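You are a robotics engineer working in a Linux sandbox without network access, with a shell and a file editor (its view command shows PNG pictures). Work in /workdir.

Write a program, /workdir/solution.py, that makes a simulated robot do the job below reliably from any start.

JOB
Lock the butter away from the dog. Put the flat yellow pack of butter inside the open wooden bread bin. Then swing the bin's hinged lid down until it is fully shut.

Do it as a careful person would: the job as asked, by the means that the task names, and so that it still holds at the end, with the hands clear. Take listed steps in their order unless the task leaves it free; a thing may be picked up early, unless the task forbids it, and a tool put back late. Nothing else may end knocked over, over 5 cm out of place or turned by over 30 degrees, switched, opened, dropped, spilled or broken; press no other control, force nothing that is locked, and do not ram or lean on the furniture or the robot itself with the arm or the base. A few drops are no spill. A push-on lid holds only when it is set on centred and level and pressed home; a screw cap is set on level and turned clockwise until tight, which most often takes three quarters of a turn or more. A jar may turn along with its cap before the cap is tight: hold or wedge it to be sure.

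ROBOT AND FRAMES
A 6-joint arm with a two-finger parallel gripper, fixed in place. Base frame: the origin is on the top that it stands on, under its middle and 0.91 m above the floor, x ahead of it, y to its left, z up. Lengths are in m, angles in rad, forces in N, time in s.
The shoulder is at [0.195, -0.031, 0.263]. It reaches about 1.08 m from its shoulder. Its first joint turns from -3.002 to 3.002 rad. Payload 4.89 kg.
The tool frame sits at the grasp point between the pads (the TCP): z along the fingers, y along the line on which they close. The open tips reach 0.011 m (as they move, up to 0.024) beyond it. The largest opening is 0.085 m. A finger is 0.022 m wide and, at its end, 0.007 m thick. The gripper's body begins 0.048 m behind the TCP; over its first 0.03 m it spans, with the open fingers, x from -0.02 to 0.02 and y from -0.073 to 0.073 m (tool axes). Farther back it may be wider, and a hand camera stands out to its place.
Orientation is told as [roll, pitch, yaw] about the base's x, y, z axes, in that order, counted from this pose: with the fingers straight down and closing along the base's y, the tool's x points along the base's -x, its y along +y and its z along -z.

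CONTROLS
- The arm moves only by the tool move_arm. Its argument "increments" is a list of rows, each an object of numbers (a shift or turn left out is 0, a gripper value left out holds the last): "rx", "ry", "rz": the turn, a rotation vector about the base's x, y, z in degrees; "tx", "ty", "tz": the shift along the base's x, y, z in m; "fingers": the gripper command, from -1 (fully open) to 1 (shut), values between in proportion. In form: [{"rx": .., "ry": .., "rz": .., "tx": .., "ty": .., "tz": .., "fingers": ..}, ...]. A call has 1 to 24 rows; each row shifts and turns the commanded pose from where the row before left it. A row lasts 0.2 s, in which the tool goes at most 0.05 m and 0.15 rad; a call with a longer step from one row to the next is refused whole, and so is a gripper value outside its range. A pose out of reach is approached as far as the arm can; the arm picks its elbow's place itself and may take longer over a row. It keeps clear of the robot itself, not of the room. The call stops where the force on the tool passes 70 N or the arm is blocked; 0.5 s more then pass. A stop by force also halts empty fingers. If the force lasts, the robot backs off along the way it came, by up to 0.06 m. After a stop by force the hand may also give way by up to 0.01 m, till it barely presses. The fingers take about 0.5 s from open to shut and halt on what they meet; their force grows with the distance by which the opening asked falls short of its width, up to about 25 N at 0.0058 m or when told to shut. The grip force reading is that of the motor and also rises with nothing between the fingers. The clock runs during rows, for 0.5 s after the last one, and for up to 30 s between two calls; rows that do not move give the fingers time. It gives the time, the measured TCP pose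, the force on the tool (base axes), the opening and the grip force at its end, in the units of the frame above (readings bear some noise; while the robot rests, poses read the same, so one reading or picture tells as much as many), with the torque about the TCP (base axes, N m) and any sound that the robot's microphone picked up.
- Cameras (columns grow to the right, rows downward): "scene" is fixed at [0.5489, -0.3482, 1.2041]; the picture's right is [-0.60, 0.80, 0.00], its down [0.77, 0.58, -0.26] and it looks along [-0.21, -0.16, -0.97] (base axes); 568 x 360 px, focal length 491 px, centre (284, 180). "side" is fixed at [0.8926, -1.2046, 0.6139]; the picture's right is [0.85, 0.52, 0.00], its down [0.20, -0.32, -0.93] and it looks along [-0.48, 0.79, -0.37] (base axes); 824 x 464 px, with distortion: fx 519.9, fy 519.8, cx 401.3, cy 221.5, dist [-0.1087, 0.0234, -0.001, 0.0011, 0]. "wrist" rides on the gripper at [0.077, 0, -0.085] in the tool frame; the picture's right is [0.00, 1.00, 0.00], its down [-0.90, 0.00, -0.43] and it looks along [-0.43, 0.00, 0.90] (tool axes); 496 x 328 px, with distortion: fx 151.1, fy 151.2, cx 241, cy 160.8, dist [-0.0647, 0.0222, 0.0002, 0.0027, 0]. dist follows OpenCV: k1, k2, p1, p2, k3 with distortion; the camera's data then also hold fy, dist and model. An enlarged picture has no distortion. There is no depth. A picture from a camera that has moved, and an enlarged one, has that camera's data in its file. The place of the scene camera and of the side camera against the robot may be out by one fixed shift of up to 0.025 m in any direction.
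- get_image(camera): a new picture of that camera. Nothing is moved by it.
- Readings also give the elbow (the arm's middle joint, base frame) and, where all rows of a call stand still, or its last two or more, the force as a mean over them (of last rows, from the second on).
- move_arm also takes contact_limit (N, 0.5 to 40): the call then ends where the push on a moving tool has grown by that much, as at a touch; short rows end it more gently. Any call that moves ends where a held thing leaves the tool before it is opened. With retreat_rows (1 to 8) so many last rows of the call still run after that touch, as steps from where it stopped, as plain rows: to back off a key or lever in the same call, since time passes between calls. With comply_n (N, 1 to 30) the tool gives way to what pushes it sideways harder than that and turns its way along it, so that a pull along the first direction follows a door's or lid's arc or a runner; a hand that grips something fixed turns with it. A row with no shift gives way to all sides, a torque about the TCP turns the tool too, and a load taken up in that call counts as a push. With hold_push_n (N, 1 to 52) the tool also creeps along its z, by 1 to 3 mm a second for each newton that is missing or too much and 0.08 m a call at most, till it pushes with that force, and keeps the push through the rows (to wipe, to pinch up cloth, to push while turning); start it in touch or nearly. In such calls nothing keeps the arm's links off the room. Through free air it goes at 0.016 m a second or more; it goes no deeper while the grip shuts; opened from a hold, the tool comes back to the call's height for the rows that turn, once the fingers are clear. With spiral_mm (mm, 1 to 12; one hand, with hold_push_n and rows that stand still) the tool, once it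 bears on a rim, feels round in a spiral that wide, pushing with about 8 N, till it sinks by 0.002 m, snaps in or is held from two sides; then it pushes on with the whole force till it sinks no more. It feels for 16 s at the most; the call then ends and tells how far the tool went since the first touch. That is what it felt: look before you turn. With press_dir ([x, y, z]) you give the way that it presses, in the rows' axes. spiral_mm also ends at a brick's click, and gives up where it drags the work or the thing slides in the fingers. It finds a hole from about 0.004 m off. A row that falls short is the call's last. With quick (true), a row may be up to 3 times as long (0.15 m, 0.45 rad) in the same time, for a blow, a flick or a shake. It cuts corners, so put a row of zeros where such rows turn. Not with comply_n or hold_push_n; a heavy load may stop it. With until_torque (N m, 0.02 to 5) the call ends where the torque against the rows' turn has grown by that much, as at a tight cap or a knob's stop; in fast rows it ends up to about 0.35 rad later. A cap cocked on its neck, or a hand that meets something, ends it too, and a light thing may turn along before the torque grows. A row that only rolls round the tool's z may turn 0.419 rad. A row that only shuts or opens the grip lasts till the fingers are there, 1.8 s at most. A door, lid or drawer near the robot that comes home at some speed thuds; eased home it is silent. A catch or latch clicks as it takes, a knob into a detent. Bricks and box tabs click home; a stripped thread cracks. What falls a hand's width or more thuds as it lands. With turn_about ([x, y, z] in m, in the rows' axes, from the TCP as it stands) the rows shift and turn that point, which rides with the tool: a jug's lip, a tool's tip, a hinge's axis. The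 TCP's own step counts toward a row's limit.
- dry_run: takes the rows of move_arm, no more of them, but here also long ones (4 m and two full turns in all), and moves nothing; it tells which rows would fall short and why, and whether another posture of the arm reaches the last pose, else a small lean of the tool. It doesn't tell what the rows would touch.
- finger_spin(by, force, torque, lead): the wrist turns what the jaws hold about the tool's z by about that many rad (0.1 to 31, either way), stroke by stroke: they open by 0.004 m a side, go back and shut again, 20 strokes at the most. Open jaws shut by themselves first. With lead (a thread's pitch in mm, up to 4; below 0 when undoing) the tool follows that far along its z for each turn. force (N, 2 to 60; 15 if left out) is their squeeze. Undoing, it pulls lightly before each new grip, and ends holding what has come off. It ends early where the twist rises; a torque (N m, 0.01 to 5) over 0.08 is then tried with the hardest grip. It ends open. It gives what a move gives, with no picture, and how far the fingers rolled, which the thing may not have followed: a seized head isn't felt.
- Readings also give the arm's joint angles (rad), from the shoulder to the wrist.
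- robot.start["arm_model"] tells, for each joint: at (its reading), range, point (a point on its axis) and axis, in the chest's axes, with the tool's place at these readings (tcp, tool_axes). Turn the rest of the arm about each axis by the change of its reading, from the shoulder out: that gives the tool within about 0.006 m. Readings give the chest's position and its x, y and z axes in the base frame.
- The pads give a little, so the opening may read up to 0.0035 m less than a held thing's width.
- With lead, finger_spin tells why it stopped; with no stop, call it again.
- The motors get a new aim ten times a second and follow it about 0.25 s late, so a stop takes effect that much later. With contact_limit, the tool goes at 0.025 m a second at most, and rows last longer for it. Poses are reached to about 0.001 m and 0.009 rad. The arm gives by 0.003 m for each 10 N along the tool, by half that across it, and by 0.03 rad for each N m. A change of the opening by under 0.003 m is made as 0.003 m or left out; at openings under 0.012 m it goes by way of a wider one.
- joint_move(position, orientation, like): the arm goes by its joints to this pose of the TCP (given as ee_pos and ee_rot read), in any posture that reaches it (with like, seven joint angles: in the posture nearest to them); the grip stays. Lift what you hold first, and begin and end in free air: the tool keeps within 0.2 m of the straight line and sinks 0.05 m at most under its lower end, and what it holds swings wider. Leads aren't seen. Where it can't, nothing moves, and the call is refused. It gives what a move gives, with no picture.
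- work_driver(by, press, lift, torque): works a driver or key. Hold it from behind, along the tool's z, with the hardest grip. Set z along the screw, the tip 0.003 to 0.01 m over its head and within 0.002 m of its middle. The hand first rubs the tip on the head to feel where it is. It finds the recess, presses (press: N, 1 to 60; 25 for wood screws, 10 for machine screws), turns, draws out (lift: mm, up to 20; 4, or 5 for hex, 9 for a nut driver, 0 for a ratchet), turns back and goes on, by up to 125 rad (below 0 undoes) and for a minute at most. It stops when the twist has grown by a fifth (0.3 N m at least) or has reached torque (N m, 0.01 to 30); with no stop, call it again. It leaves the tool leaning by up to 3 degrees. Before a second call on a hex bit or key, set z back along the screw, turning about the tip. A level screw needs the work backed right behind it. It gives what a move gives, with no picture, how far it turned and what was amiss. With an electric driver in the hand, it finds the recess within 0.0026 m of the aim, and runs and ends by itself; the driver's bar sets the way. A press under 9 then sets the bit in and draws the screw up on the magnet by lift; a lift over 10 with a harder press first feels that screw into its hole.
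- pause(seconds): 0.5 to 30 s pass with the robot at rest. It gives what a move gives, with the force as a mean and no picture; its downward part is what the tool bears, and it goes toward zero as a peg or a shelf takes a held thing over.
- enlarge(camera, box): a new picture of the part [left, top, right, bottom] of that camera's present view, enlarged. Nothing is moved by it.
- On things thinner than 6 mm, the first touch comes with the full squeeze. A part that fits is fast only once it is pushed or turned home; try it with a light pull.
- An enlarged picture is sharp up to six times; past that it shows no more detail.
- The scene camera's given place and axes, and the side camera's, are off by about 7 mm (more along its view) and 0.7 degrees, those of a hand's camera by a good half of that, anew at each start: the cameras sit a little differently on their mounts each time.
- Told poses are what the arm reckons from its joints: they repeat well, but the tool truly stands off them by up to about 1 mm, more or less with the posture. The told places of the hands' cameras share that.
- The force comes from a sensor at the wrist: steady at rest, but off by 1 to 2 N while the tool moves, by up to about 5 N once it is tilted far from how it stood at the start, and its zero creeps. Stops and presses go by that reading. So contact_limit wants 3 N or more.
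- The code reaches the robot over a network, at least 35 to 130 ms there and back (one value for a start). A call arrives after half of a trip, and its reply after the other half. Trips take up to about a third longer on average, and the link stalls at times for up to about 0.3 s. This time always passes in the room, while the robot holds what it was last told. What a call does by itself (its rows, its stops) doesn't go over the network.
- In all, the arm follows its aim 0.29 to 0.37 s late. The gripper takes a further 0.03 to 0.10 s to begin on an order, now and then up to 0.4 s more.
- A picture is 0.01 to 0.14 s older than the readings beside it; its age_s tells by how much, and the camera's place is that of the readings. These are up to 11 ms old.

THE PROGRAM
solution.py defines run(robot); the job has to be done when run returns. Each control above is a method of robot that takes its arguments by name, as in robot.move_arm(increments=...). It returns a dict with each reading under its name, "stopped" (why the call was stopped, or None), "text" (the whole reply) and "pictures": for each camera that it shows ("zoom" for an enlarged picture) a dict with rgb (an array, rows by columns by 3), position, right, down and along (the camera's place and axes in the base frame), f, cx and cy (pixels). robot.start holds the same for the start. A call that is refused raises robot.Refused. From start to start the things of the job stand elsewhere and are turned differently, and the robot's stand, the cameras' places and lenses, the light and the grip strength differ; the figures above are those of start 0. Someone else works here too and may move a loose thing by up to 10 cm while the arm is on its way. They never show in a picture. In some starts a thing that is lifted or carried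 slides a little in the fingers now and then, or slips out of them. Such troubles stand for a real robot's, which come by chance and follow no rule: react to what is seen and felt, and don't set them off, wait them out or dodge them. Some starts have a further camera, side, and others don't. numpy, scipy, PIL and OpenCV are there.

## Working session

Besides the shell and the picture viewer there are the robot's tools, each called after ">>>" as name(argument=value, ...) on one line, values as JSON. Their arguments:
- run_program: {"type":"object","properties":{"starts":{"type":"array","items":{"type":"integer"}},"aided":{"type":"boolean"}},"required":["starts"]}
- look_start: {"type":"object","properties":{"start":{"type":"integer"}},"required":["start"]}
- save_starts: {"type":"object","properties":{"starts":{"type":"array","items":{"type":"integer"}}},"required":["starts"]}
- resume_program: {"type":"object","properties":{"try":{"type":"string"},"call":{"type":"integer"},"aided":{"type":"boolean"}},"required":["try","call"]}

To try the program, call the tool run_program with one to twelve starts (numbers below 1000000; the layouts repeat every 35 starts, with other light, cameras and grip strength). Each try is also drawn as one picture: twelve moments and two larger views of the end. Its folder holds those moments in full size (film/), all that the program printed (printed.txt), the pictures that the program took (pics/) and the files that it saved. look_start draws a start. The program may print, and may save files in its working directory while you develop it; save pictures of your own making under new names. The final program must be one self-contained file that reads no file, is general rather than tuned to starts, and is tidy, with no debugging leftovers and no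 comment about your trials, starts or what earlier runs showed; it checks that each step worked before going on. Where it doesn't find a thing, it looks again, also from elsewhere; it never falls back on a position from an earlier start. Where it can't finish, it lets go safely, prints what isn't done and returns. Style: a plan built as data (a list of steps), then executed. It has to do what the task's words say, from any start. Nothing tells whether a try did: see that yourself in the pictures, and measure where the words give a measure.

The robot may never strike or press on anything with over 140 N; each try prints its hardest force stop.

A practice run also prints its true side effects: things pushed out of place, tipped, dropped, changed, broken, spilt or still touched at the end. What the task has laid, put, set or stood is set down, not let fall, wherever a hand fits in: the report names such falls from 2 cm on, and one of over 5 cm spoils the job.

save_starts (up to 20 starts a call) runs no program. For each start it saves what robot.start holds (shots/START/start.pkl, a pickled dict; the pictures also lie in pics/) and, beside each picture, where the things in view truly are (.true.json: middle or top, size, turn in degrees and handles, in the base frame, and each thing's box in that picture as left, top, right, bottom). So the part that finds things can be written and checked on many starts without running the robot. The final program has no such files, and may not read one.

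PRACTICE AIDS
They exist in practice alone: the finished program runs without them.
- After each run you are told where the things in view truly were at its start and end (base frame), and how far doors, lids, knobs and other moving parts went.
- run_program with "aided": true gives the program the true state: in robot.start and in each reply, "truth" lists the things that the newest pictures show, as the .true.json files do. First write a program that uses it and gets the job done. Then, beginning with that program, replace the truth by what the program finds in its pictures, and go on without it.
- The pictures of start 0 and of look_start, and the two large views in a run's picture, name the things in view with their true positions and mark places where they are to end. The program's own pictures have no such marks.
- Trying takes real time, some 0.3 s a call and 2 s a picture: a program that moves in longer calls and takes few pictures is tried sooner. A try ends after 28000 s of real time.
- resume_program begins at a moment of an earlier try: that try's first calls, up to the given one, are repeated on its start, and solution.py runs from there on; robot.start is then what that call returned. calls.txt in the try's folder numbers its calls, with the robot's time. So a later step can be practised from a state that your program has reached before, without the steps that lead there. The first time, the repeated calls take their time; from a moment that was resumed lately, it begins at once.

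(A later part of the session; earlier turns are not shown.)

>>> run_program(starts=[55,90,83,52,40,113], aided=true)

```text
start 55: the program ran to its end; ended at 111 s after 71 calls; force stops 0; side effects: none; picture: runs/037_start55/film.png
truly, at the start (base frame, m): salted butter box middle [0.388, -0.028, 0.023], turned -173.0 degrees; bread bin inside top [0.95, 0.04, 0.012], turned 0.0 degrees; bread bin lid middle [0.95, 0.125, 0.253], turned to 80.0 degrees (shut 0.0, open 88.0)
truly, at the end (base frame, m): salted butter box middle [0.938, 0.042, 0.047], turned 1.0 degrees; bread bin inside top [0.95, 0.04, 0.012], turned 0.0 degrees; bread bin lid middle [0.95, 0.038, 0.138], turned to -0.0 degrees (shut 0.0, open 88.0); spray trigger middle [0.73, 0.29, 0.213], turned to -0.0 degrees (shut 0.0, open 22.0); lavender stalk middle [0.732, 0.403, 0.314], turned -1.0 degrees; succulent tray middle [0.843, 0.385, 0.239], turned 0.0 degrees; red ribbon bow middle [0.685, 0.374, 0.235], turned 0.0 degrees; kitchen spray bottle middle [0.763, 0.29, 0.134], turned 0.0 degrees; bread bin middle [0.95, 0.04, 0.065], turned 0.0 degrees; slice of bread middle [0.875, 0.039, 0.019]; white brush pot middle [0.73, 0.43, 0.263], turned 0.0 degrees; plant food dropper bottle middle [0.92, 0.42, 0.265], turned 0.0 degrees; short lavender stalk middle [0.72, 0.445, 0.297], turned 0.0 degrees; black paint brush middle [0.734, 0.449, 0.301], turned -3.0 degrees; white ginger jar middle [0.812, 0.478, 0.293], turned 0.0 degrees
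truly, parts that move: bread bin lid turns from 0 (shut) to 88 (open) degrees: 80 at the start, -0 to 80 on the way, -0 at the end; spray trigger turns from 0 (shut) to 22 (open) degrees: -0 at the start, -0 to -0 on the way, -0 at the end; soap plunger slides from 0 (shut) to 14 (open) mm: -0 at the start, -0 to -0 on the way, -0 at the end; extractor wall switch turns from -9 (shut) to 9 (open) degrees: -9 at the start, -9 to -9 on the way, -9 at the end; window second drawer slides from 0 (shut) to 420 (open) mm: 0 at the start, 0 to 0 on the way, 0 at the end
drop at -0.21
Could not lay the pack into the bin: forced.
Done: the butter is in the bread bin and the lid is shut.

start 90: the program ran to its end; ended at 162 s after 142 calls; force stops 0; side effects: none; picture: runs/037_start90/film.png
truly, at the start (base frame, m): salted butter box middle [0.388, -0.028, 0.023], turned -173.0 degrees; bread bin inside top [0.95, 0.04, 0.012], turned 0.0 degrees; bread bin lid middle [0.95, 0.125, 0.253], turned to 80.0 degrees (shut 0.0, open 88.0)
truly, at the end (base frame, m): salted butter box middle [0.938, 0.039, 0.057], turned 0.0 degrees; bread bin lid middle [0.95, 0.125, 0.253], turned to 80.0 degrees (shut 0.0, open 88.0); spray trigger middle [0.73, 0.29, 0.213], turned to -0.0 degrees (shut 0.0, open 22.0); bread bin middle [0.95, 0.04, 0.065], turned 0.0 degrees; slice of bread middle [0.875, 0.039, 0.019]; lavender stalk middle [0.732, 0.403, 0.314], turned -1.0 degrees; succulent tray middle [0.843, 0.385, 0.239], turned 0.0 degrees; kitchen spray bottle middle [0.763, 0.29, 0.134], turned 0.0 degrees; slice of bread middle [1.01, 0.039, 0.019]
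truly, parts that move: bread bin lid turns from 0 (shut) to 88 (open) degrees: 80 at the start, 80 to 80 on the way, 80 at the end; spray trigger turns from 0 (shut) to 22 (open) degrees: -0 at the start, -0 to -0 on the way, -0 at the end; extractor wall switch turns from -9 (shut) to 9 (open) degrees: -9 at the start, -9 to -9 on the way, -9 at the end; soap plunger slides from 0 (shut) to 14 (open) mm: -0 at the start, -0 to -0 on the way, -0 at the end; window top drawer slides from 0 (shut) to 420 (open) mm: 0 at the start, 0 to 0 on the way, 0 at the end
drop at -0.2
Could not lay the pack into the bin: forced.
Could not see that the pack is in: the pack is not seen lying in the bin.
Could not find the pack: the pack of butter is nowhere to be seen.
Could not find the pack: the pack of butter is nowhere to be seen.
Could not find the pack: the pack of butter is nowhere to be seen.
Not done: the butter is not in the bread bin, and the lid is not shut.

start 83: the program ran to its end; ended at 152 s after 104 calls; force stops 0; side effects: none; picture: runs/037_start83/film.png
truly, at the start (base frame, m): salted butter box middle [0.31, -0.639, 0.023], turned -60.0 degrees; bread bin inside top [0.63, -0.643, 0.012], turned -45.0 degrees; bread bin lid middle [0.689, -0.583, 0.253], turned to 80.0 degrees (shut 0.0, open 88.0); lavender stalk middle [0.732, -0.233, 0.314], turned -46.0 degrees; red ribbon bow middle [0.678, -0.22, 0.235], turned -45.0 degrees; short lavender stalk middle [0.753, -0.194, 0.297], turned -45.0 degrees; black paint brush middle [0.766, -0.201, 0.301], turned -48.0 degrees; spray trigger middle [0.65, -0.311, 0.213], turned to -0.0 degrees (shut 0.0, open 22.0); white brush pot middle [0.75, -0.212, 0.263], turned -45.0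 degrees
truly, at the end (base frame, m): salted butter box middle [0.621, -0.637, 0.047], turned 136.0 degrees; bread bin lid middle [0.628, -0.644, 0.138], turned to -0.0 degrees (shut 0.0, open 88.0); spray trigger middle [0.65, -0.311, 0.213], turned to -0.0 degrees (shut 0.0, open 22.0); lavender stalk middle [0.732, -0.233, 0.314], turned -46.0 degrees; succulent tray middle [0.798, -0.324, 0.239], turned -45.0 degrees; red ribbon bow middle [0.678, -0.22, 0.235], turned -45.0 degrees; kitchen spray bottle middle [0.674, -0.334, 0.134], turned -45.0 degrees; bread bin middle [0.63, -0.643, 0.065], turned -45.0 degrees; slice of bread middle [0.576, -0.591, 0.019]; white brush pot middle [0.75, -0.212, 0.263], turned -45.0 degrees; plant food dropper bottle middle [0.877, -0.353, 0.265], turned -45.0 degrees; short lavender stalk middle [0.753, -0.194, 0.297], turned -45.0 degrees; black paint brush middle [0.766, -0.201, 0.301], turned -48.0 degrees; white ginger jar middle [0.842, -0.236, 0.293], turned -45.0 degrees
truly, parts that move: bread bin lid turns from 0 (shut) to 88 (open) degrees: 80 at the start, -0 to 80 on the way, -0 at the end; spray trigger turns from 0 (shut) to 22 (open) degrees: -0 at the start, -0 to -0 on the way, -0 at the end; window top drawer slides from 0 (shut) to 420 (open) mm: 0 at the start, 0 to 0 on the way, 0 at the end; soap plunger slides from 0 (shut) to 14 (open) mm: -0 at the start, -0 to -0 on the way, -0 at the end; window second drawer slides from 0 (shut) to 420 (open) mm: 0 at the start, 0 to 0 on the way, 0 at the end
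Could not carry the pack to the bin: stopped in row 10: the held thing left the tool.
drop at -0.175
Could not lay the pack into the bin: forced.
Could not lift the pack: stopped in row 4: the held thing left the tool.
Done: the butter is in the bread bin and the lid is shut.

start 52: the program ran to its end; ended at 112 s after 89 calls; force stops 0; side effects: none; picture: runs/037_start52/film.png
truly, at the start (base frame, m): salted butter box middle [0.41, -0.518, 0.023], turned -59.0 degrees; bread bin inside top [0.665, -0.679, 0.012], turned -45.0 degrees; bread bin lid middle [0.725, -0.619, 0.253], turned to 80.0 degrees (shut 0.0, open 88.0)
truly, at the end (base frame, m): salted butter box middle [0.549, -0.61, 0.074], turned -36.0 degrees; bread bin inside top [0.665, -0.679, 0.012], turned -45.0 degrees; bread bin lid middle [0.664, -0.68, 0.138], turned to -0.0 degrees (shut 0.0, open 88.0); spray trigger middle [0.686, -0.346, 0.213], turned to -0.0 degrees (shut 0.0, open 22.0); lavender stalk middle [0.768, -0.268, 0.314], turned -46.0 degrees; succulent tray middle [0.833, -0.359, 0.239], turned -45.0 degrees; red ribbon bow middle [0.714, -0.255, 0.235], turned -45.0 degrees; kitchen spray bottle middle [0.709, -0.37, 0.134], turned -45.0 degrees; bread bin middle [0.665, -0.679, 0.065], turned -45.0 degrees; slice of bread middle [0.611, -0.627, 0.018]; plant food dropper bottle middle [0.912, -0.389, 0.265], turned -45.0 degrees; white brush pot middle [0.785, -0.247, 0.263], turned -45.0 degrees; white ginger jar middle [0.877, -0.271, 0.293], turned -45.0 degrees; soap plunger middle [0.93, -0.583, 0.151], slid to -0.0 (shut 0.0, open 0.014); slice of bread middle [0.707, -0.722, 0.019]
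truly, parts that move: bread bin lid turns from 0 (shut) to 88 (open) degrees: 80 at the start, -0 to 80 on the way, -0 at the end; spray trigger turns from 0 (shut) to 22 (open) degrees: -0 at the start, -0 to -0 on the way, -0 at the end; window top drawer slides from 0 (shut) to 420 (open) mm: 0 at the start, 0 to 0 on the way, 0 at the end; left cupboard right door turns from 0 (shut) to 100 (open) degrees: 0 at the start, 0 to 0 on the way, 0 at the end; soap plunger slides from 0 (shut) to 14 (open) mm: -0 at the start, -0 to -0 on the way, -0 at the end
Could not lift the pack: stopped in row 4: the held thing left the tool.
Could not lift the pack: stopped in row 4: the held thing left the tool.
Could not free the hand: stopped in row 1: the held thing left the tool.
drop at -0.155
Could not lay the pack into the bin: forced.
Done: the butter is in the bread bin and the lid is shut.

start 40: the program ran to its end; ended at 141 s after 92 calls; force stops 0; side effects: none; picture: runs/037_start40/film.png
truly, at the start (base frame, m): salted butter box middle [0.223, -0.511, 0.023], turned -177.0 degrees; bread bin inside top [0.63, -0.643, 0.012], turned -45.0 degrees; bread bin lid middle [0.689, -0.583, 0.253], turned to 80.0 degrees (shut 0.0, open 88.0)
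truly, at the end (base frame, m): salted butter box middle [0.618, -0.636, 0.047], turned 135.0 degrees; bread bin lid middle [0.628, -0.644, 0.138], turned to -0.0 degrees (shut 0.0, open 88.0); spray trigger middle [0.65, -0.311, 0.213], turned to -0.0 degrees (shut 0.0, open 22.0); lavender stalk middle [0.732, -0.233, 0.314], turned -46.0 degrees; succulent tray middle [0.798, -0.324, 0.239], turned -45.0 degrees; red ribbon bow middle [0.678, -0.22, 0.235], turned -45.0 degrees; kitchen spray bottle middle [0.674, -0.334, 0.134], turned -45.0 degrees; bread bin middle [0.63, -0.643, 0.065], turned -45.0 degrees; slice of bread middle [0.576, -0.591, 0.019]; white brush pot middle [0.75, -0.212, 0.263], turned -45.0 degrees; plant food dropper bottle middle [0.877, -0.353, 0.265], turned -45.0 degrees; white ginger jar middle [0.842, -0.236, 0.293], turned -45.0 degrees
truly, parts that move: bread bin lid turns from 0 (shut) to 88 (open) degrees: 80 at the start, -0 to 80 on the way, -0 at the end; spray trigger turns from 0 (shut) to 22 (open) degrees: -0 at the start, -0 to -0 on the way, -0 at the end; soap plunger slides from 0 (shut) to 14 (open) mm: -0 at the start, -0 to -0 on the way, -0 at the end; left cupboard right door turns from 0 (shut) to 100 (open) degrees: 0 at the start, 0 to 0 on the way, 0 at the end; window top drawer slides from 0 (shut) to 420 (open) mm: 0 at the start, 0 to 0 on the way, 0 at the end; window second drawer slides from 0 (shut) to 420 (open) mm: 0 at the start, 0 to 0 on the way, 0 at the end
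drop at -0.161
Could not lay the pack into the bin: forced.
Could not carry the pack to the bin: stopped in row 19: the held thing left the tool.
Done: the butter is in the bread bin and the lid is shut.

start 113: the program ran to its end; ended at 238 s after 164 calls; force stops 0; side effects: none; picture: runs/037_start113/film.png
truly, at the start (base frame, m): salted butter box middle [0.304, 0.153, 0.023], turned -110.0 degrees; bread bin inside top [0.608, 0.594, 0.012], turned 45.0 degrees; bread bin lid middle [0.548, 0.654, 0.253], turned to 80.0 degrees (shut 0.0, open 88.0)
truly, at the end (base frame, m): salted butter box middle [0.594, 0.589, 0.047], turned 45.0 degrees; bread bin inside top [0.608, 0.594, 0.012], turned 45.0 degrees; bread bin lid middle [0.609, 0.593, 0.138], turned to -0.0 degrees (shut 0.0, open 88.0); spray trigger middle [0.275, 0.615, 0.213], turned to -0.0 degrees (shut 0.0, open 22.0); lavender stalk middle [0.198, 0.697, 0.314], turned 44.0 degrees; succulent tray middle [0.288, 0.762, 0.239], turned 45.0 degrees; red ribbon bow middle [0.185, 0.643, 0.235], turned 45.0 degrees; kitchen spray bottle middle [0.299, 0.639, 0.134], turned 45.0 degrees; bread bin middle [0.608, 0.594, 0.065], turned 45.0 degrees; slice of bread middle [0.556, 0.54, 0.019]; white brush pot middle [0.177, 0.714, 0.263], turned 45.0 degrees; plant food dropper bottle middle [0.318, 0.841, 0.265], turned 45.0 degrees; short lavender stalk middle [0.159, 0.718, 0.297], turned 45.0 degrees; black paint brush middle [0.166, 0.731, 0.301], turned 42.0 degrees; white ginger jar middle [0.201, 0.806, 0.293], turned 45.0 degrees; soap plunger middle [0.513, 0.859, 0.151], slid to -0.0 (shut 0.0, open 0.014)
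truly, parts that move: bread bin lid turns from 0 (shut) to 88 (open) degrees: 80 at the start, -0 to 80 on the way, -0 at the end; spray trigger turns from 0 (shut) to 22 (open) degrees: -0 at the start, -0 to -0 on the way, -0 at the end; left cupboard right door turns from 0 (shut) to 100 (open) degrees: 0 at the start, 0 to 0 on the way, 0 at the end; soap plunger slides from 0 (shut) to 14 (open) mm: -0 at the start, -0 to -0 on the way, -0 at the end; window top drawer slides from 0 (shut) to 420 (open) mm: 0 at the start, 0 to 0 on the way, 0 at the end; extractor wall switch turns from -9 (shut) to 9 (open) degrees: -9 at the start, -9 to -9 on the way, -9 at the end; window second drawer slides from 0 (shut) to 420 (open) mm: 0 at the start, 0 to 0 on the way, 0 at the end
drop at -0.19
Could not lay the pack into the bin: forced.
Could not line up over the pack: the hand cannot get at the pack.
Could not make room to grip the pack: the arm fell short of its goal.
Could not make room to grip the pack: the arm fell short of its goal.
Could not carry the pack to the bin: stopped in row 6: the held thing left the tool.
Done: the butter is in the bread bin and the lid is shut.
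```

```bash
cd /workdir && cp dev/old/final_v3.py solution.py; ls runs | tail -6
```

```text
037_start113
037_start40
037_start52
037_start55
037_start83
037_start90
```

```bash
cd /workdir; ls; ls dev; cat runs/037_start90/log.txt 2>/dev/null | tail -60; ls runs | tail -12
```

```text
dev
pics
runs
shots
solution.py
start0
view
base.py
binset.py
col.py
common.py
ev.py
ev2.py
ev3.py
evalbin.pkl
evalbin.py
evalheld.py
evalpack.pkl
evalpack.py
fing.py
light.py
margins.py
mk.sh
old
ov.py
p1_see.py
p2_move.py
p3_job.py
packset.py
pv.py
queue.txt
scat.py
sheet.py
show.py
showp.py
spy.py
summ.py
t_fp.py
t_held.py
t_held2.py
t_held3.py
t_held4.py
t_rim.py
t_scene.py
t_vis.py
x1.py
x2.py
x_drag.py
x_img.py
x_inbin.py
x_rim.py
x_views.py
104 places_for_pack picture side
  SEE pack 0.9179 0.0497 yaw 0.7 match 0.94 h 0.065 foot 0.025 ERR -20.0 11.0 0.7
105 find_pack move_ 5 t 125.1 [0.7549, -0.0104, 0.4203] [-0.0, 0.0, 0.0] F [-0.4, 0.4, 0.7] w 0.0853 B [0.938, 0.039, 0.057] 0.0 tilt 89 lid 80.0
106 find_pack picture wrist
  SEE pack None
107 find_pack move_ 7 t 127.3 [0.5599, -0.0111, 0.4196] [0.0, 0.35, 0.0] F [-0.1, 0.8, 1.2] w 0.0853 B [0.938, 0.039, 0.057] 0.0 tilt 89 lid 80.0
108 find_pack picture wrist
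  SEE pack None
109 find_pack move_ 8 t 129.6 [0.7052, -0.1806, 0.4202] [0.0, 0.0, 0.0] F [-0.4, 0.5, 0.3] w 0.0853 B [0.938, 0.039, 0.057] 0.0 tilt 89 lid 80.0
110 find_pack picture wrist
  SEE pack None
111 find_pack move_ 6 t 131.5 [0.7419, -0.1801, 0.4203] [0.0, -0.47, 0.0] F [-1.0, -1.3, -1.1] w 0.0853 B [0.938, 0.039, 0.057] 0.0 tilt 89 lid 80.0
112 find_pack picture wrist
  SEE pack 0.9542 0.0422 yaw -1.2 match 0.53 h 0.045 foot 0.025 ERR 16.1 3.6 -1.2
113 sees_pack_in_bin move_ 8 t 133.9 [0.8049, 0.0497, 0.4201] [-0.01, -0.3, 0.0] F [-0.8, -1.4, -0.4] w 0.0853 B [0.938, 0.039, 0.057] 0.0 tilt 89 lid 80.0
114 sees_pack_in_bin picture wrist
  SEE pack None
115 sees_pack_in_bin move_ 6 t 135.9 [0.6752, 0.0392, 0.4196] [0.0, -0.55, -0.0] F [-0.4, -1.9, -1.1] w 0.0853 B [0.938, 0.039, 0.057] 0.0 tilt 89 lid 80.0
116 sees_pack_in_bin picture wrist
  SEE pack None
117 sees_pack_in_bin move_ 7 t 138.1 [0.8345, -0.0106, 0.4201] [0.0, -0.3, 0.0] F [-0.8, -0.9, -0.6] w 0.0853 B [0.938, 0.039, 0.057] 0.0 tilt 89 lid 80.0
118 sees_pack_in_bin picture wrist
  SEE pack None
PRINT Could not find the pack: the pack of butter is nowhere to be seen.
119 free_hand pause 0 t 139.2 [0.8343, -0.0105, 0.4202] [0.0, -0.3, 0.0] F [-0.6, -0.8, -0.7] w 0.0853 B [0.938, 0.039, 0.057] 0.0 tilt 89 lid 80.0
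120 free_hand move_ 3 t 140.5 [0.8343, -0.0105, 0.4202] [0.0, -0.3, 0.0] F [-0.7, -0.8, -0.7] w 0.0853 B [0.938, 0.039, 0.057] 0.0 tilt 89 lid 80.0
121 free_hand move_ 3 t 141.7 [0.8343, -0.0105, 0.4202] [0.0, -0.3, 0.0] F [-0.6, -0.7, -0.3] w 0.0853 B [0.938, 0.039, 0.057] 0.0 tilt 89 lid 80.0
122 measure_bin move_ 4 t 143.2 [0.8048, 0.0491, 0.4207] [0.0, -0.3, 0.0] F [-0.7, -1.2, -0.3] w 0.0853 B [0.938, 0.039, 0.057] 0.0 tilt 89 lid 80.0
123 measure_bin picture wrist
  SEE bin 0.9540 0.0401 yaw 0.3 match 0.93 lid 79.2 ERR 4.0 0.1 0.3
124 places_for_pack picture scene
  SEE pack 0.9253 0.0442 yaw -12.6 match 0.52 h 0.065 foot 0.025 ERR -13.5 2.3 -12.6
125 places_for_pack picture side
  SEE pack 0.9185 0.0498 yaw 180.9 match 0.95 h 0.065 foot 0.025 ERR 19.3 -11.1 0.9
126 find_pack move_ 5 t 145.4 [0.7546, -0.0106, 0.4201] [0.0, -0.0, 0.0] F [-0.4, 0.0, -0.1] w 0.0853 B [0.938, 0.039, 0.057] 0.0 tilt 89 lid 80.0
127 find_pack picture wrist
  SEE pack None
128 find_pack move_ 7 t 147.5 [0.559, -0.0116, 0.4194] [-0.0, 0.35, 0.0] F [0.0, 0.4, 0.7] w 0.0853 B [0.938, 0.039, 0.057] 0.0 tilt 89 lid 80.0
129 find_pack picture wrist
  SEE pack None
130 find_pack move_ 8 t 150.0 [0.705, -0.1816, 0.42] [0.0, 0.01, 0.0] F [-0.9, 0.1, 0.5] w 0.0853 B [0.938, 0.039, 0.057] 0.0 tilt 89 lid 80.0
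131 find_pack picture wrist
  SEE pack None
132 find_pack move_ 6 t 151.9 [0.7425, -0.1808, 0.4203] [0.0, -0.47, 0.01] F [-0.6, -1.7, -0.5] w 0.0853 B [0.938, 0.039, 0.057] 0.0 tilt 89 lid 80.0
133 find_pack picture wrist
  SEE pack 0.9517 0.0405 yaw -1.8 match 0.53 h 0.045 foot 0.025 ERR 13.6 1.9 -1.8
134 sees_pack_in_bin move_ 8 t 154.4 [0.8036, 0.05, 0.4199] [-0.0, -0.3, 0.0] F [-0.8, -0.6, -0.7] w 0.0853 B [0.938, 0.039, 0.057] 0.0 tilt 89 lid 80.0
135 sees_pack_in_bin picture wrist
  SEE pack None
136 sees_pack_in_bin move_ 6 t 156.3 [0.6735, 0.0388, 0.4201] [0.0, -0.55, 0.01] F [-0.4, -1.5, -1.9] w 0.0853 B [0.938, 0.039, 0.057] 0.0 tilt 89 lid 80.0
137 sees_pack_in_bin picture wrist
  SEE pack None
138 sees_pack_in_bin move_ 7 t 158.5 [0.834, -0.011, 0.4201] [0.0, -0.3, 0.01] F [-0.8, -0.9, -0.7] w 0.0853 B [0.938, 0.039, 0.057] 0.0 tilt 89 lid 80.0
139 sees_pack_in_bin picture wrist
  SEE pack None
PRINT Could not find the pack: the pack of butter is nowhere to be seen.
140 free_hand pause 0 t 159.7 [0.834, -0.0109, 0.4201] [0.0, -0.3, 0.01] F [-0.8, -0.7, -0.7] w 0.0853 B [0.938, 0.039, 0.057] 0.0 tilt 89 lid 80.0
141 free_hand move_ 3 t 160.9 [0.834, -0.0109, 0.4201] [0.0, -0.3, 0.01] F [-0.8, -0.8, -0.8] w 0.0853 B [0.938, 0.039, 0.057] 0.0 tilt 89 lid 80.0
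142 free_hand move_ 3 t 162.2 [0.834, -0.0109, 0.4201] [0.0, -0.3, 0.01] F [-0.6, -0.8, -0.6] w 0.0853 B [0.938, 0.039, 0.057] 0.0 tilt 89 lid 80.0
PRINT Not done: the butter is not in the bread bin, and the lid is not shut.
036_start2000
036_start40
036_start52
036_start55
036_start83
036_start90
037_start113
037_start40
037_start52
037_start55
037_start83
037_start90
```

```bash
cd /workdir/dev; cat p1_see.py
```

```text
"""Put the pack of butter into the bread bin, then swing the bin's lid shut.

The pack and the bin are found by fitting box models to their outlines: roughly in the fixed
cameras, closely in the hand's camera. The job itself is the list PLAN at the end of the file.
Lengths are in metres and angles in radians.
"""
import itertools
from dataclasses import dataclass, replace
from typing import Callable

import cv2
import numpy as np
from scipy.optimize import minimize
from scipy.spatial.transform import Rotation

# ---------------------------------------------------------------------------------- the things

PACK_FLAT = (0.110, 0.065, 0.045)       # length, width and height as the pack lies
PACK_ON_SIDE = (0.110, 0.045, 0.065)
PACK_ON_END = (0.065, 0.045, 0.110)

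# The bin's axes: u along the hinge, v from the front towards the hinge, z up.
BIN_HALF_U, BIN_HALF_V, BIN_RIM = 0.170, 0.110, 0.130
BOARD = 0.012                           # thickness of the walls, the floor and the lid
HINGE = np.array([0.0, BIN_HALF_V, 0.144])
LID_OPEN = np.radians(80)               # first guess; the angle is measured
LID_STOP = np.radians(88)
BREAD_TOP = 0.025

# How the pack may lie, and at what height: on the counter, in the bin or across its rim.
RESTS = [*itertools.product((PACK_FLAT, PACK_ON_SIDE, PACK_ON_END), (0.0, BREAD_TOP)),
         (PACK_FLAT, BIN_RIM)]


def turn(axis, angle):
    return Rotation.from_euler(axis, angle).as_matrix()


def wrap(angle):
    return (angle + np.pi) % (2 * np.pi) - np.pi


def on_lid(radius, above, angle):
    """v and z of the point at `radius` from the hinge and `above` the lid's outer face."""
    return (HINGE + turn("x", -angle) @ [0.0, -radius, above])[1:]


@dataclass
class Box:
    centre: np.ndarray
    axes: np.ndarray
    half: np.ndarray

    def corners(self):
        signs = np.array(list(itertools.product((-1, 1), repeat=3)))
        return self.centre + (signs * self.half) @ self.axes.T

    def distance(self, points):
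        """Distance of each point from the box, below zero inside it."""
        beyond = np.abs((points - self.centre) @ self.axes) - self.half
        return np.linalg.norm(np.maximum(beyond, 0), axis=-1) + np.minimum(beyond.max(axis=-1), 0)


@dataclass
class Pack:
    x: float
    y: float
    yaw: float
    size: tuple = PACK_FLAT
    foot: float = 0.0

    STEPS = {"x": 0.01, "y": 0.01, "yaw": 0.2}

    @property
    def centre(self):
        return np.array([self.x, self.y, self.foot + self.size[2] / 2])

    def boxes(self):
        return [Box(self.centre, turn("z", self.yaw), np.array(self.size) / 2)]


@dataclass
class HeldPack:
    """The pack between the fingers: its middle, counted from the TCP along its own axes."""
    tcp: np.ndarray
    axes: np.ndarray
    size: tuple
    along: float = 0.0
    aside: float = 0.0
    below: float = 0.0

    STEPS = {"along": 0.006, "aside": 0.003, "below": 0.006}

    def boxes(self):
        centre = self.tcp + self.axes @ [self.along, self.aside, self.below]
        return [Box(centre, self.axes, np.array(self.size) / 2)]


@dataclass
class Bin:
    x: float
    y: float
    yaw: float
    lid: float = LID_OPEN

    STEPS = {"x": 0.02, "y": 0.02, "yaw": 0.1, "lid": -0.1}

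    def __post_init__(self):
        self.lid = min(abs(self.lid), LID_STOP)

    @property
    def axes(self):
        return turn("z", self.yaw)

    def point(self, u, v, z):
        return np.array([self.x, self.y, 0.0]) + self.axes @ [u, v, z]

    def local(self, point):
        return (point - np.array([self.x, self.y, 0.0])) @ self.axes

    def beyond_walls(self, point):
        """How far a point lies outside the bin as seen from above; below zero inside it."""
        return (np.abs(self.local(point)[:2]) - [BIN_HALF_U, BIN_HALF_V]).max()

    def boxes(self):
        body = Box(self.point(0, 0, BIN_RIM / 2), self.axes,
                   np.array([BIN_HALF_U, BIN_HALF_V, BIN_RIM / 2]))
        lid = Box(self.point(0, *on_lid(BIN_HALF_V, -BOARD / 2, self.lid)),
                  self.axes @ turn("x", -self.lid), np.array([BIN_HALF_U, BIN_HALF_V, BOARD / 2]))
        return [body, lid]


# -------------------------------------------------------------------------------------- seeing

# What the hand may cover in its own camera: outlines in units of the focal length.
OPEN_HAND = np.array([(-2.0, 1.3), (-1.0, 0.36), (-0.62, 0.27), (-0.48, 0.07), (-0.28, 0.07),
                      (-0.28, 0.56), (0.28, 0.56), (0.28, 0.07), (0.48, 0.07), (0.62, 0.27),
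                      (1.0, 0.36), (2.0, 1.3)])
PALM = np.array([(-2.0, 1.3), (-2.0, 0.56), (2.0, 0.56), (2.0, 1.3)])


def chroma(rgb):
    """Per pixel: log of red over green, and of green over blue."""
    logs = np.log(cv2.GaussianBlur(rgb.astype(np.float32), (0, 0), 0.8) + 8)
    return logs[..., :2] - logs[..., 1:]


def colour_cast(picture):
    """The chroma that dull grey things have in this camera."""
    colours = chroma(picture["rgb"])
    dull = (np.abs(colours).max(axis=2) < 0.3) & (picture["rgb"][..., 1] < 150)
    return np.median(colours[dull], axis=0) if dull.any() else np.zeros(2)


def yellowness(red, yellow, washed_out=0.0):
    """From -1 to 1: how far a chroma speaks for the pack, allowing for loss in strong light."""
    margins = [(yellow - 0.26, 0.08), (yellow - 1.3 * red - 0.12, 0.05), (red, 0.04)]
    return np.clip(np.min([(margin + washed_out) / soft for margin, soft in margins], 0), -1, 1)


def solid(evidence):
    """A mask of the positive evidence without its specks."""
    return cv2.morphologyEx(np.uint8(evidence > 0), cv2.MORPH_OPEN, np.ones((3, 3), np.uint8))


def with_labels(evidence):
    """A mask of the positive patches, the printed labels within their outlines filled in."""
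    mask = cv2.morphologyEx(np.uint8(evidence > 0), cv2.MORPH_CLOSE, np.ones((5, 5), np.uint8))
    for patch in cv2.findContours(mask, cv2.RETR_EXTERNAL, cv2.CHAIN_APPROX_SIMPLE)[0]:
        cv2.fillConvexPoly(mask, cv2.convexHull(patch), 1)
    return cv2.erode(mask, np.ones((3, 3), np.uint8)) > 0


class View:
    """A picture without its distortion, and how far each pixel speaks for butter or for wood."""

    def __init__(self, picture, cast, hidden=None):
        self.origin = np.array(picture["position"])
        self.axes = np.array([picture["right"], picture["down"], picture["along"]])
        self.focal = np.array([picture["f"], picture.get("fy", picture["f"])])
        self.middle = np.array([picture["cx"], picture["cy"]]) - 0.5
        rgb = np.ascontiguousarray(picture["rgb"])
        self.seen = np.ones(rgb.shape[:2], np.uint8)
        if "dist" in picture:
            matrix = np.eye(3)
            matrix[:2, :2], matrix[:2, 2] = np.diag(self.focal), self.middle
            rgb, self.seen = (cv2.undistort(image, matrix, np.array(picture["dist"], float))
                              for image in (rgb, self.seen))
        if hidden is not None:
            cv2.fillPoly(self.seen, [np.int32(hidden * self.focal + self.middle)], 0)

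        red, yellow = np.moveaxis(chroma(rgb) - cast, 2, 0)
        brightness = rgb / max(np.percentile(rgb[..., 0], 99.5), 200)
        washed_out = np.interp(brightness[..., 1], [0.85, 0.95], [0.0, 0.2])
        wood = (np.minimum(red + yellow, 3 * red) - 0.4) / 0.1
        glare = brightness[..., 0] > 0.93
        wood[glare] = np.maximum(wood[glare], 0.05)     # glare hides the colour
        surely_butter = with_labels(yellowness(red, yellow) * self.seen)
        butter = np.where(surely_butter, 1.0, yellowness(red, yellow, washed_out))
        self.butter = np.float32(butter * self.seen)
        self.wood = np.float32(np.clip(wood, -1, 1) * self.seen * ~surely_butter)

    def on_level(self, pixel, z):
        """Where the ray through a pixel meets the height z; None if it runs flat or upward."""
        ray = np.append((np.array(pixel) - self.middle) / self.focal, 1) @ self.axes
        if ray[2] > -0.1:
            return None
        return self.origin + ray * (z - self.origin[2]) / ray[2]

    def outline(self, boxes, near=0.02):
        """A mask, from 0 to 255, of the pixels that the boxes cover."""
        mask = np.zeros_like(self.seen)
        for box in boxes:
            points = (box.corners() - self.origin) @ self.axes.T
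            front, behind = points[points[:, 2] >= near], points[points[:, 2] < near]
            if len(front) == 0:
                continue
            cuts = [a + (b - a) * (a[2] - near) / (a[2] - b[2]) for a in front for b in behind]
            points = np.vstack([front, *cuts])
            pixels = np.clip(points[:, :2] / points[:, 2:] * self.focal + self.middle, -2e4, 2e4)
            cv2.fillConvexPoly(mask, cv2.convexHull(np.int32(pixels * 16)), 255, cv2.LINE_AA, 4)
        return mask

    def fit(self, thing, evidence, steps=None, rounds=250):
        """Shift and turn a model till its outline holds the most evidence: (score, model)."""
        steps = steps or thing.STEPS

        def varied(change):
            return replace(thing, **{name: getattr(thing, name) + step * amount
                                     for (name, step), amount in zip(steps.items(), change)})

        def cost(change):
            mask = self.outline(varied(change).boxes())
            x, y, w, h = cv2.boundingRect(mask)
            return -float((mask[y:y + h, x:x + w] * evidence[y:y + h, x:x + w]).sum()) / 255

        simplex = np.vstack([np.zeros(len(steps)), np.eye(len(steps))])
        best = minimize(cost, simplex[0], method="Nelder-Mead", options={
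            "initial_simplex": simplex, "maxfev": rounds, "xatol": 0.01, "fatol": 0.5})
        return -best.fun, varied(best.x)

    def match(self, thing, evidence):
        """From 0 to 1: how well the evidence fills a model's outline and ends at its border."""
        mask = np.uint8(self.outline(thing.boxes()) > 127)
        width = 2 * int(2 + 0.1 * np.sqrt(mask.sum())) + 1
        around = cv2.dilate(mask, np.ones((width, width), np.uint8)) > 0
        inside = (mask > 0) & (evidence != 0)
        if inside.sum() < max(40, 0.25 * mask.sum()):
            return 0.0
        return (inside & (evidence > 0)).sum() / (inside | (around & (evidence > 0))).sum()

    def patches(self, evidence, z, least_area, count):
        """The places at height z of the largest patches of evidence, given in square metres."""
        _, _, stats, middles = cv2.connectedComponentsWithStats(solid(evidence))
        places = []
        for index in 1 + np.argsort(-stats[1:, cv2.CC_STAT_AREA]):
            place = self.on_level(middles[index], z)
            if place is not None and np.hypot(*place[:2]) < 1.3:
                scale = (place - self.origin) @ self.axes[2] / self.focal[0]
                if stats[index, cv2.CC_STAT_AREA] * scale ** 2 > least_area:
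                    places.append(place)
        return places[:count]

    def find_bin(self, guess=None, least_match=0.55):
        """The bin, sought near a guess or else in the whole picture; None if nothing fits."""
        if guess is None:
            starts = [Bin(*place[:2], yaw) for place in self.patches(self.wood, BIN_RIM, 0.015, 3)
                      for yaw in np.radians(np.arange(0, 360, 30))]
            steps = {"x": 0.04, "y": 0.04, "yaw": 0.2}
            fits = [self.fit(start, self.wood, steps, rounds=50) for start in starts]
            starts = [model for _, model in sorted(fits, key=lambda fit: -fit[0])[:4]]
        else:
            starts = [replace(guess, lid=angle) for angle in (0.0, LID_OPEN / 2, LID_OPEN)]
        fits = [self.fit(self.fit(start, self.wood)[1], self.wood) for start in starts]
        if not fits:
            return None
        model = max(fits, key=lambda fit: fit[0])[1]
        return model if self.match(model, self.wood) > least_match else None

    def find_pack(self, least_match, plausible):
        """The pack, in whichever plausible rest fits best; None if none fits."""
        found = []
        for size, foot in RESTS:
            for place in self.patches(self.butter, foot + 0.8 * size[2], 0.0015, 4):
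                starts = [Pack(*place[:2], yaw, size, foot) for yaw in np.radians([0, 45, 90, 135])]
                if not plausible(starts[0]):
                    continue
                fits = [self.fit(start, self.butter, rounds=40) for start in starts]
                model = self.fit(max(fits, key=lambda fit: fit[0])[1], self.butter)[1]
                if plausible(model):
                    favour = 0.08 if size == PACK_FLAT else 0.0
                    found.append((self.match(model, self.butter) + favour, model))
        match, model = max(found, key=lambda fit: fit[0], default=(0.0, None))
        return model if match > least_match else None

    def find_held(self, guess):
        """The pack between the fingers, its printed labels filled in; None if nothing fits."""
        patches = cv2.findContours(solid(self.butter), cv2.RETR_EXTERNAL, cv2.CHAIN_APPROX_NONE)[0]
        if not patches:
            return None
        hull = cv2.convexHull(max(patches, key=cv2.contourArea))
        evidence = cv2.fillConvexPoly(-np.ones_like(self.butter), hull, 1) * self.seen
        model = self.fit(self.fit(guess, evidence)[1], evidence)[1]
        return model if self.match(model, evidence) > 0.75 else None
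```

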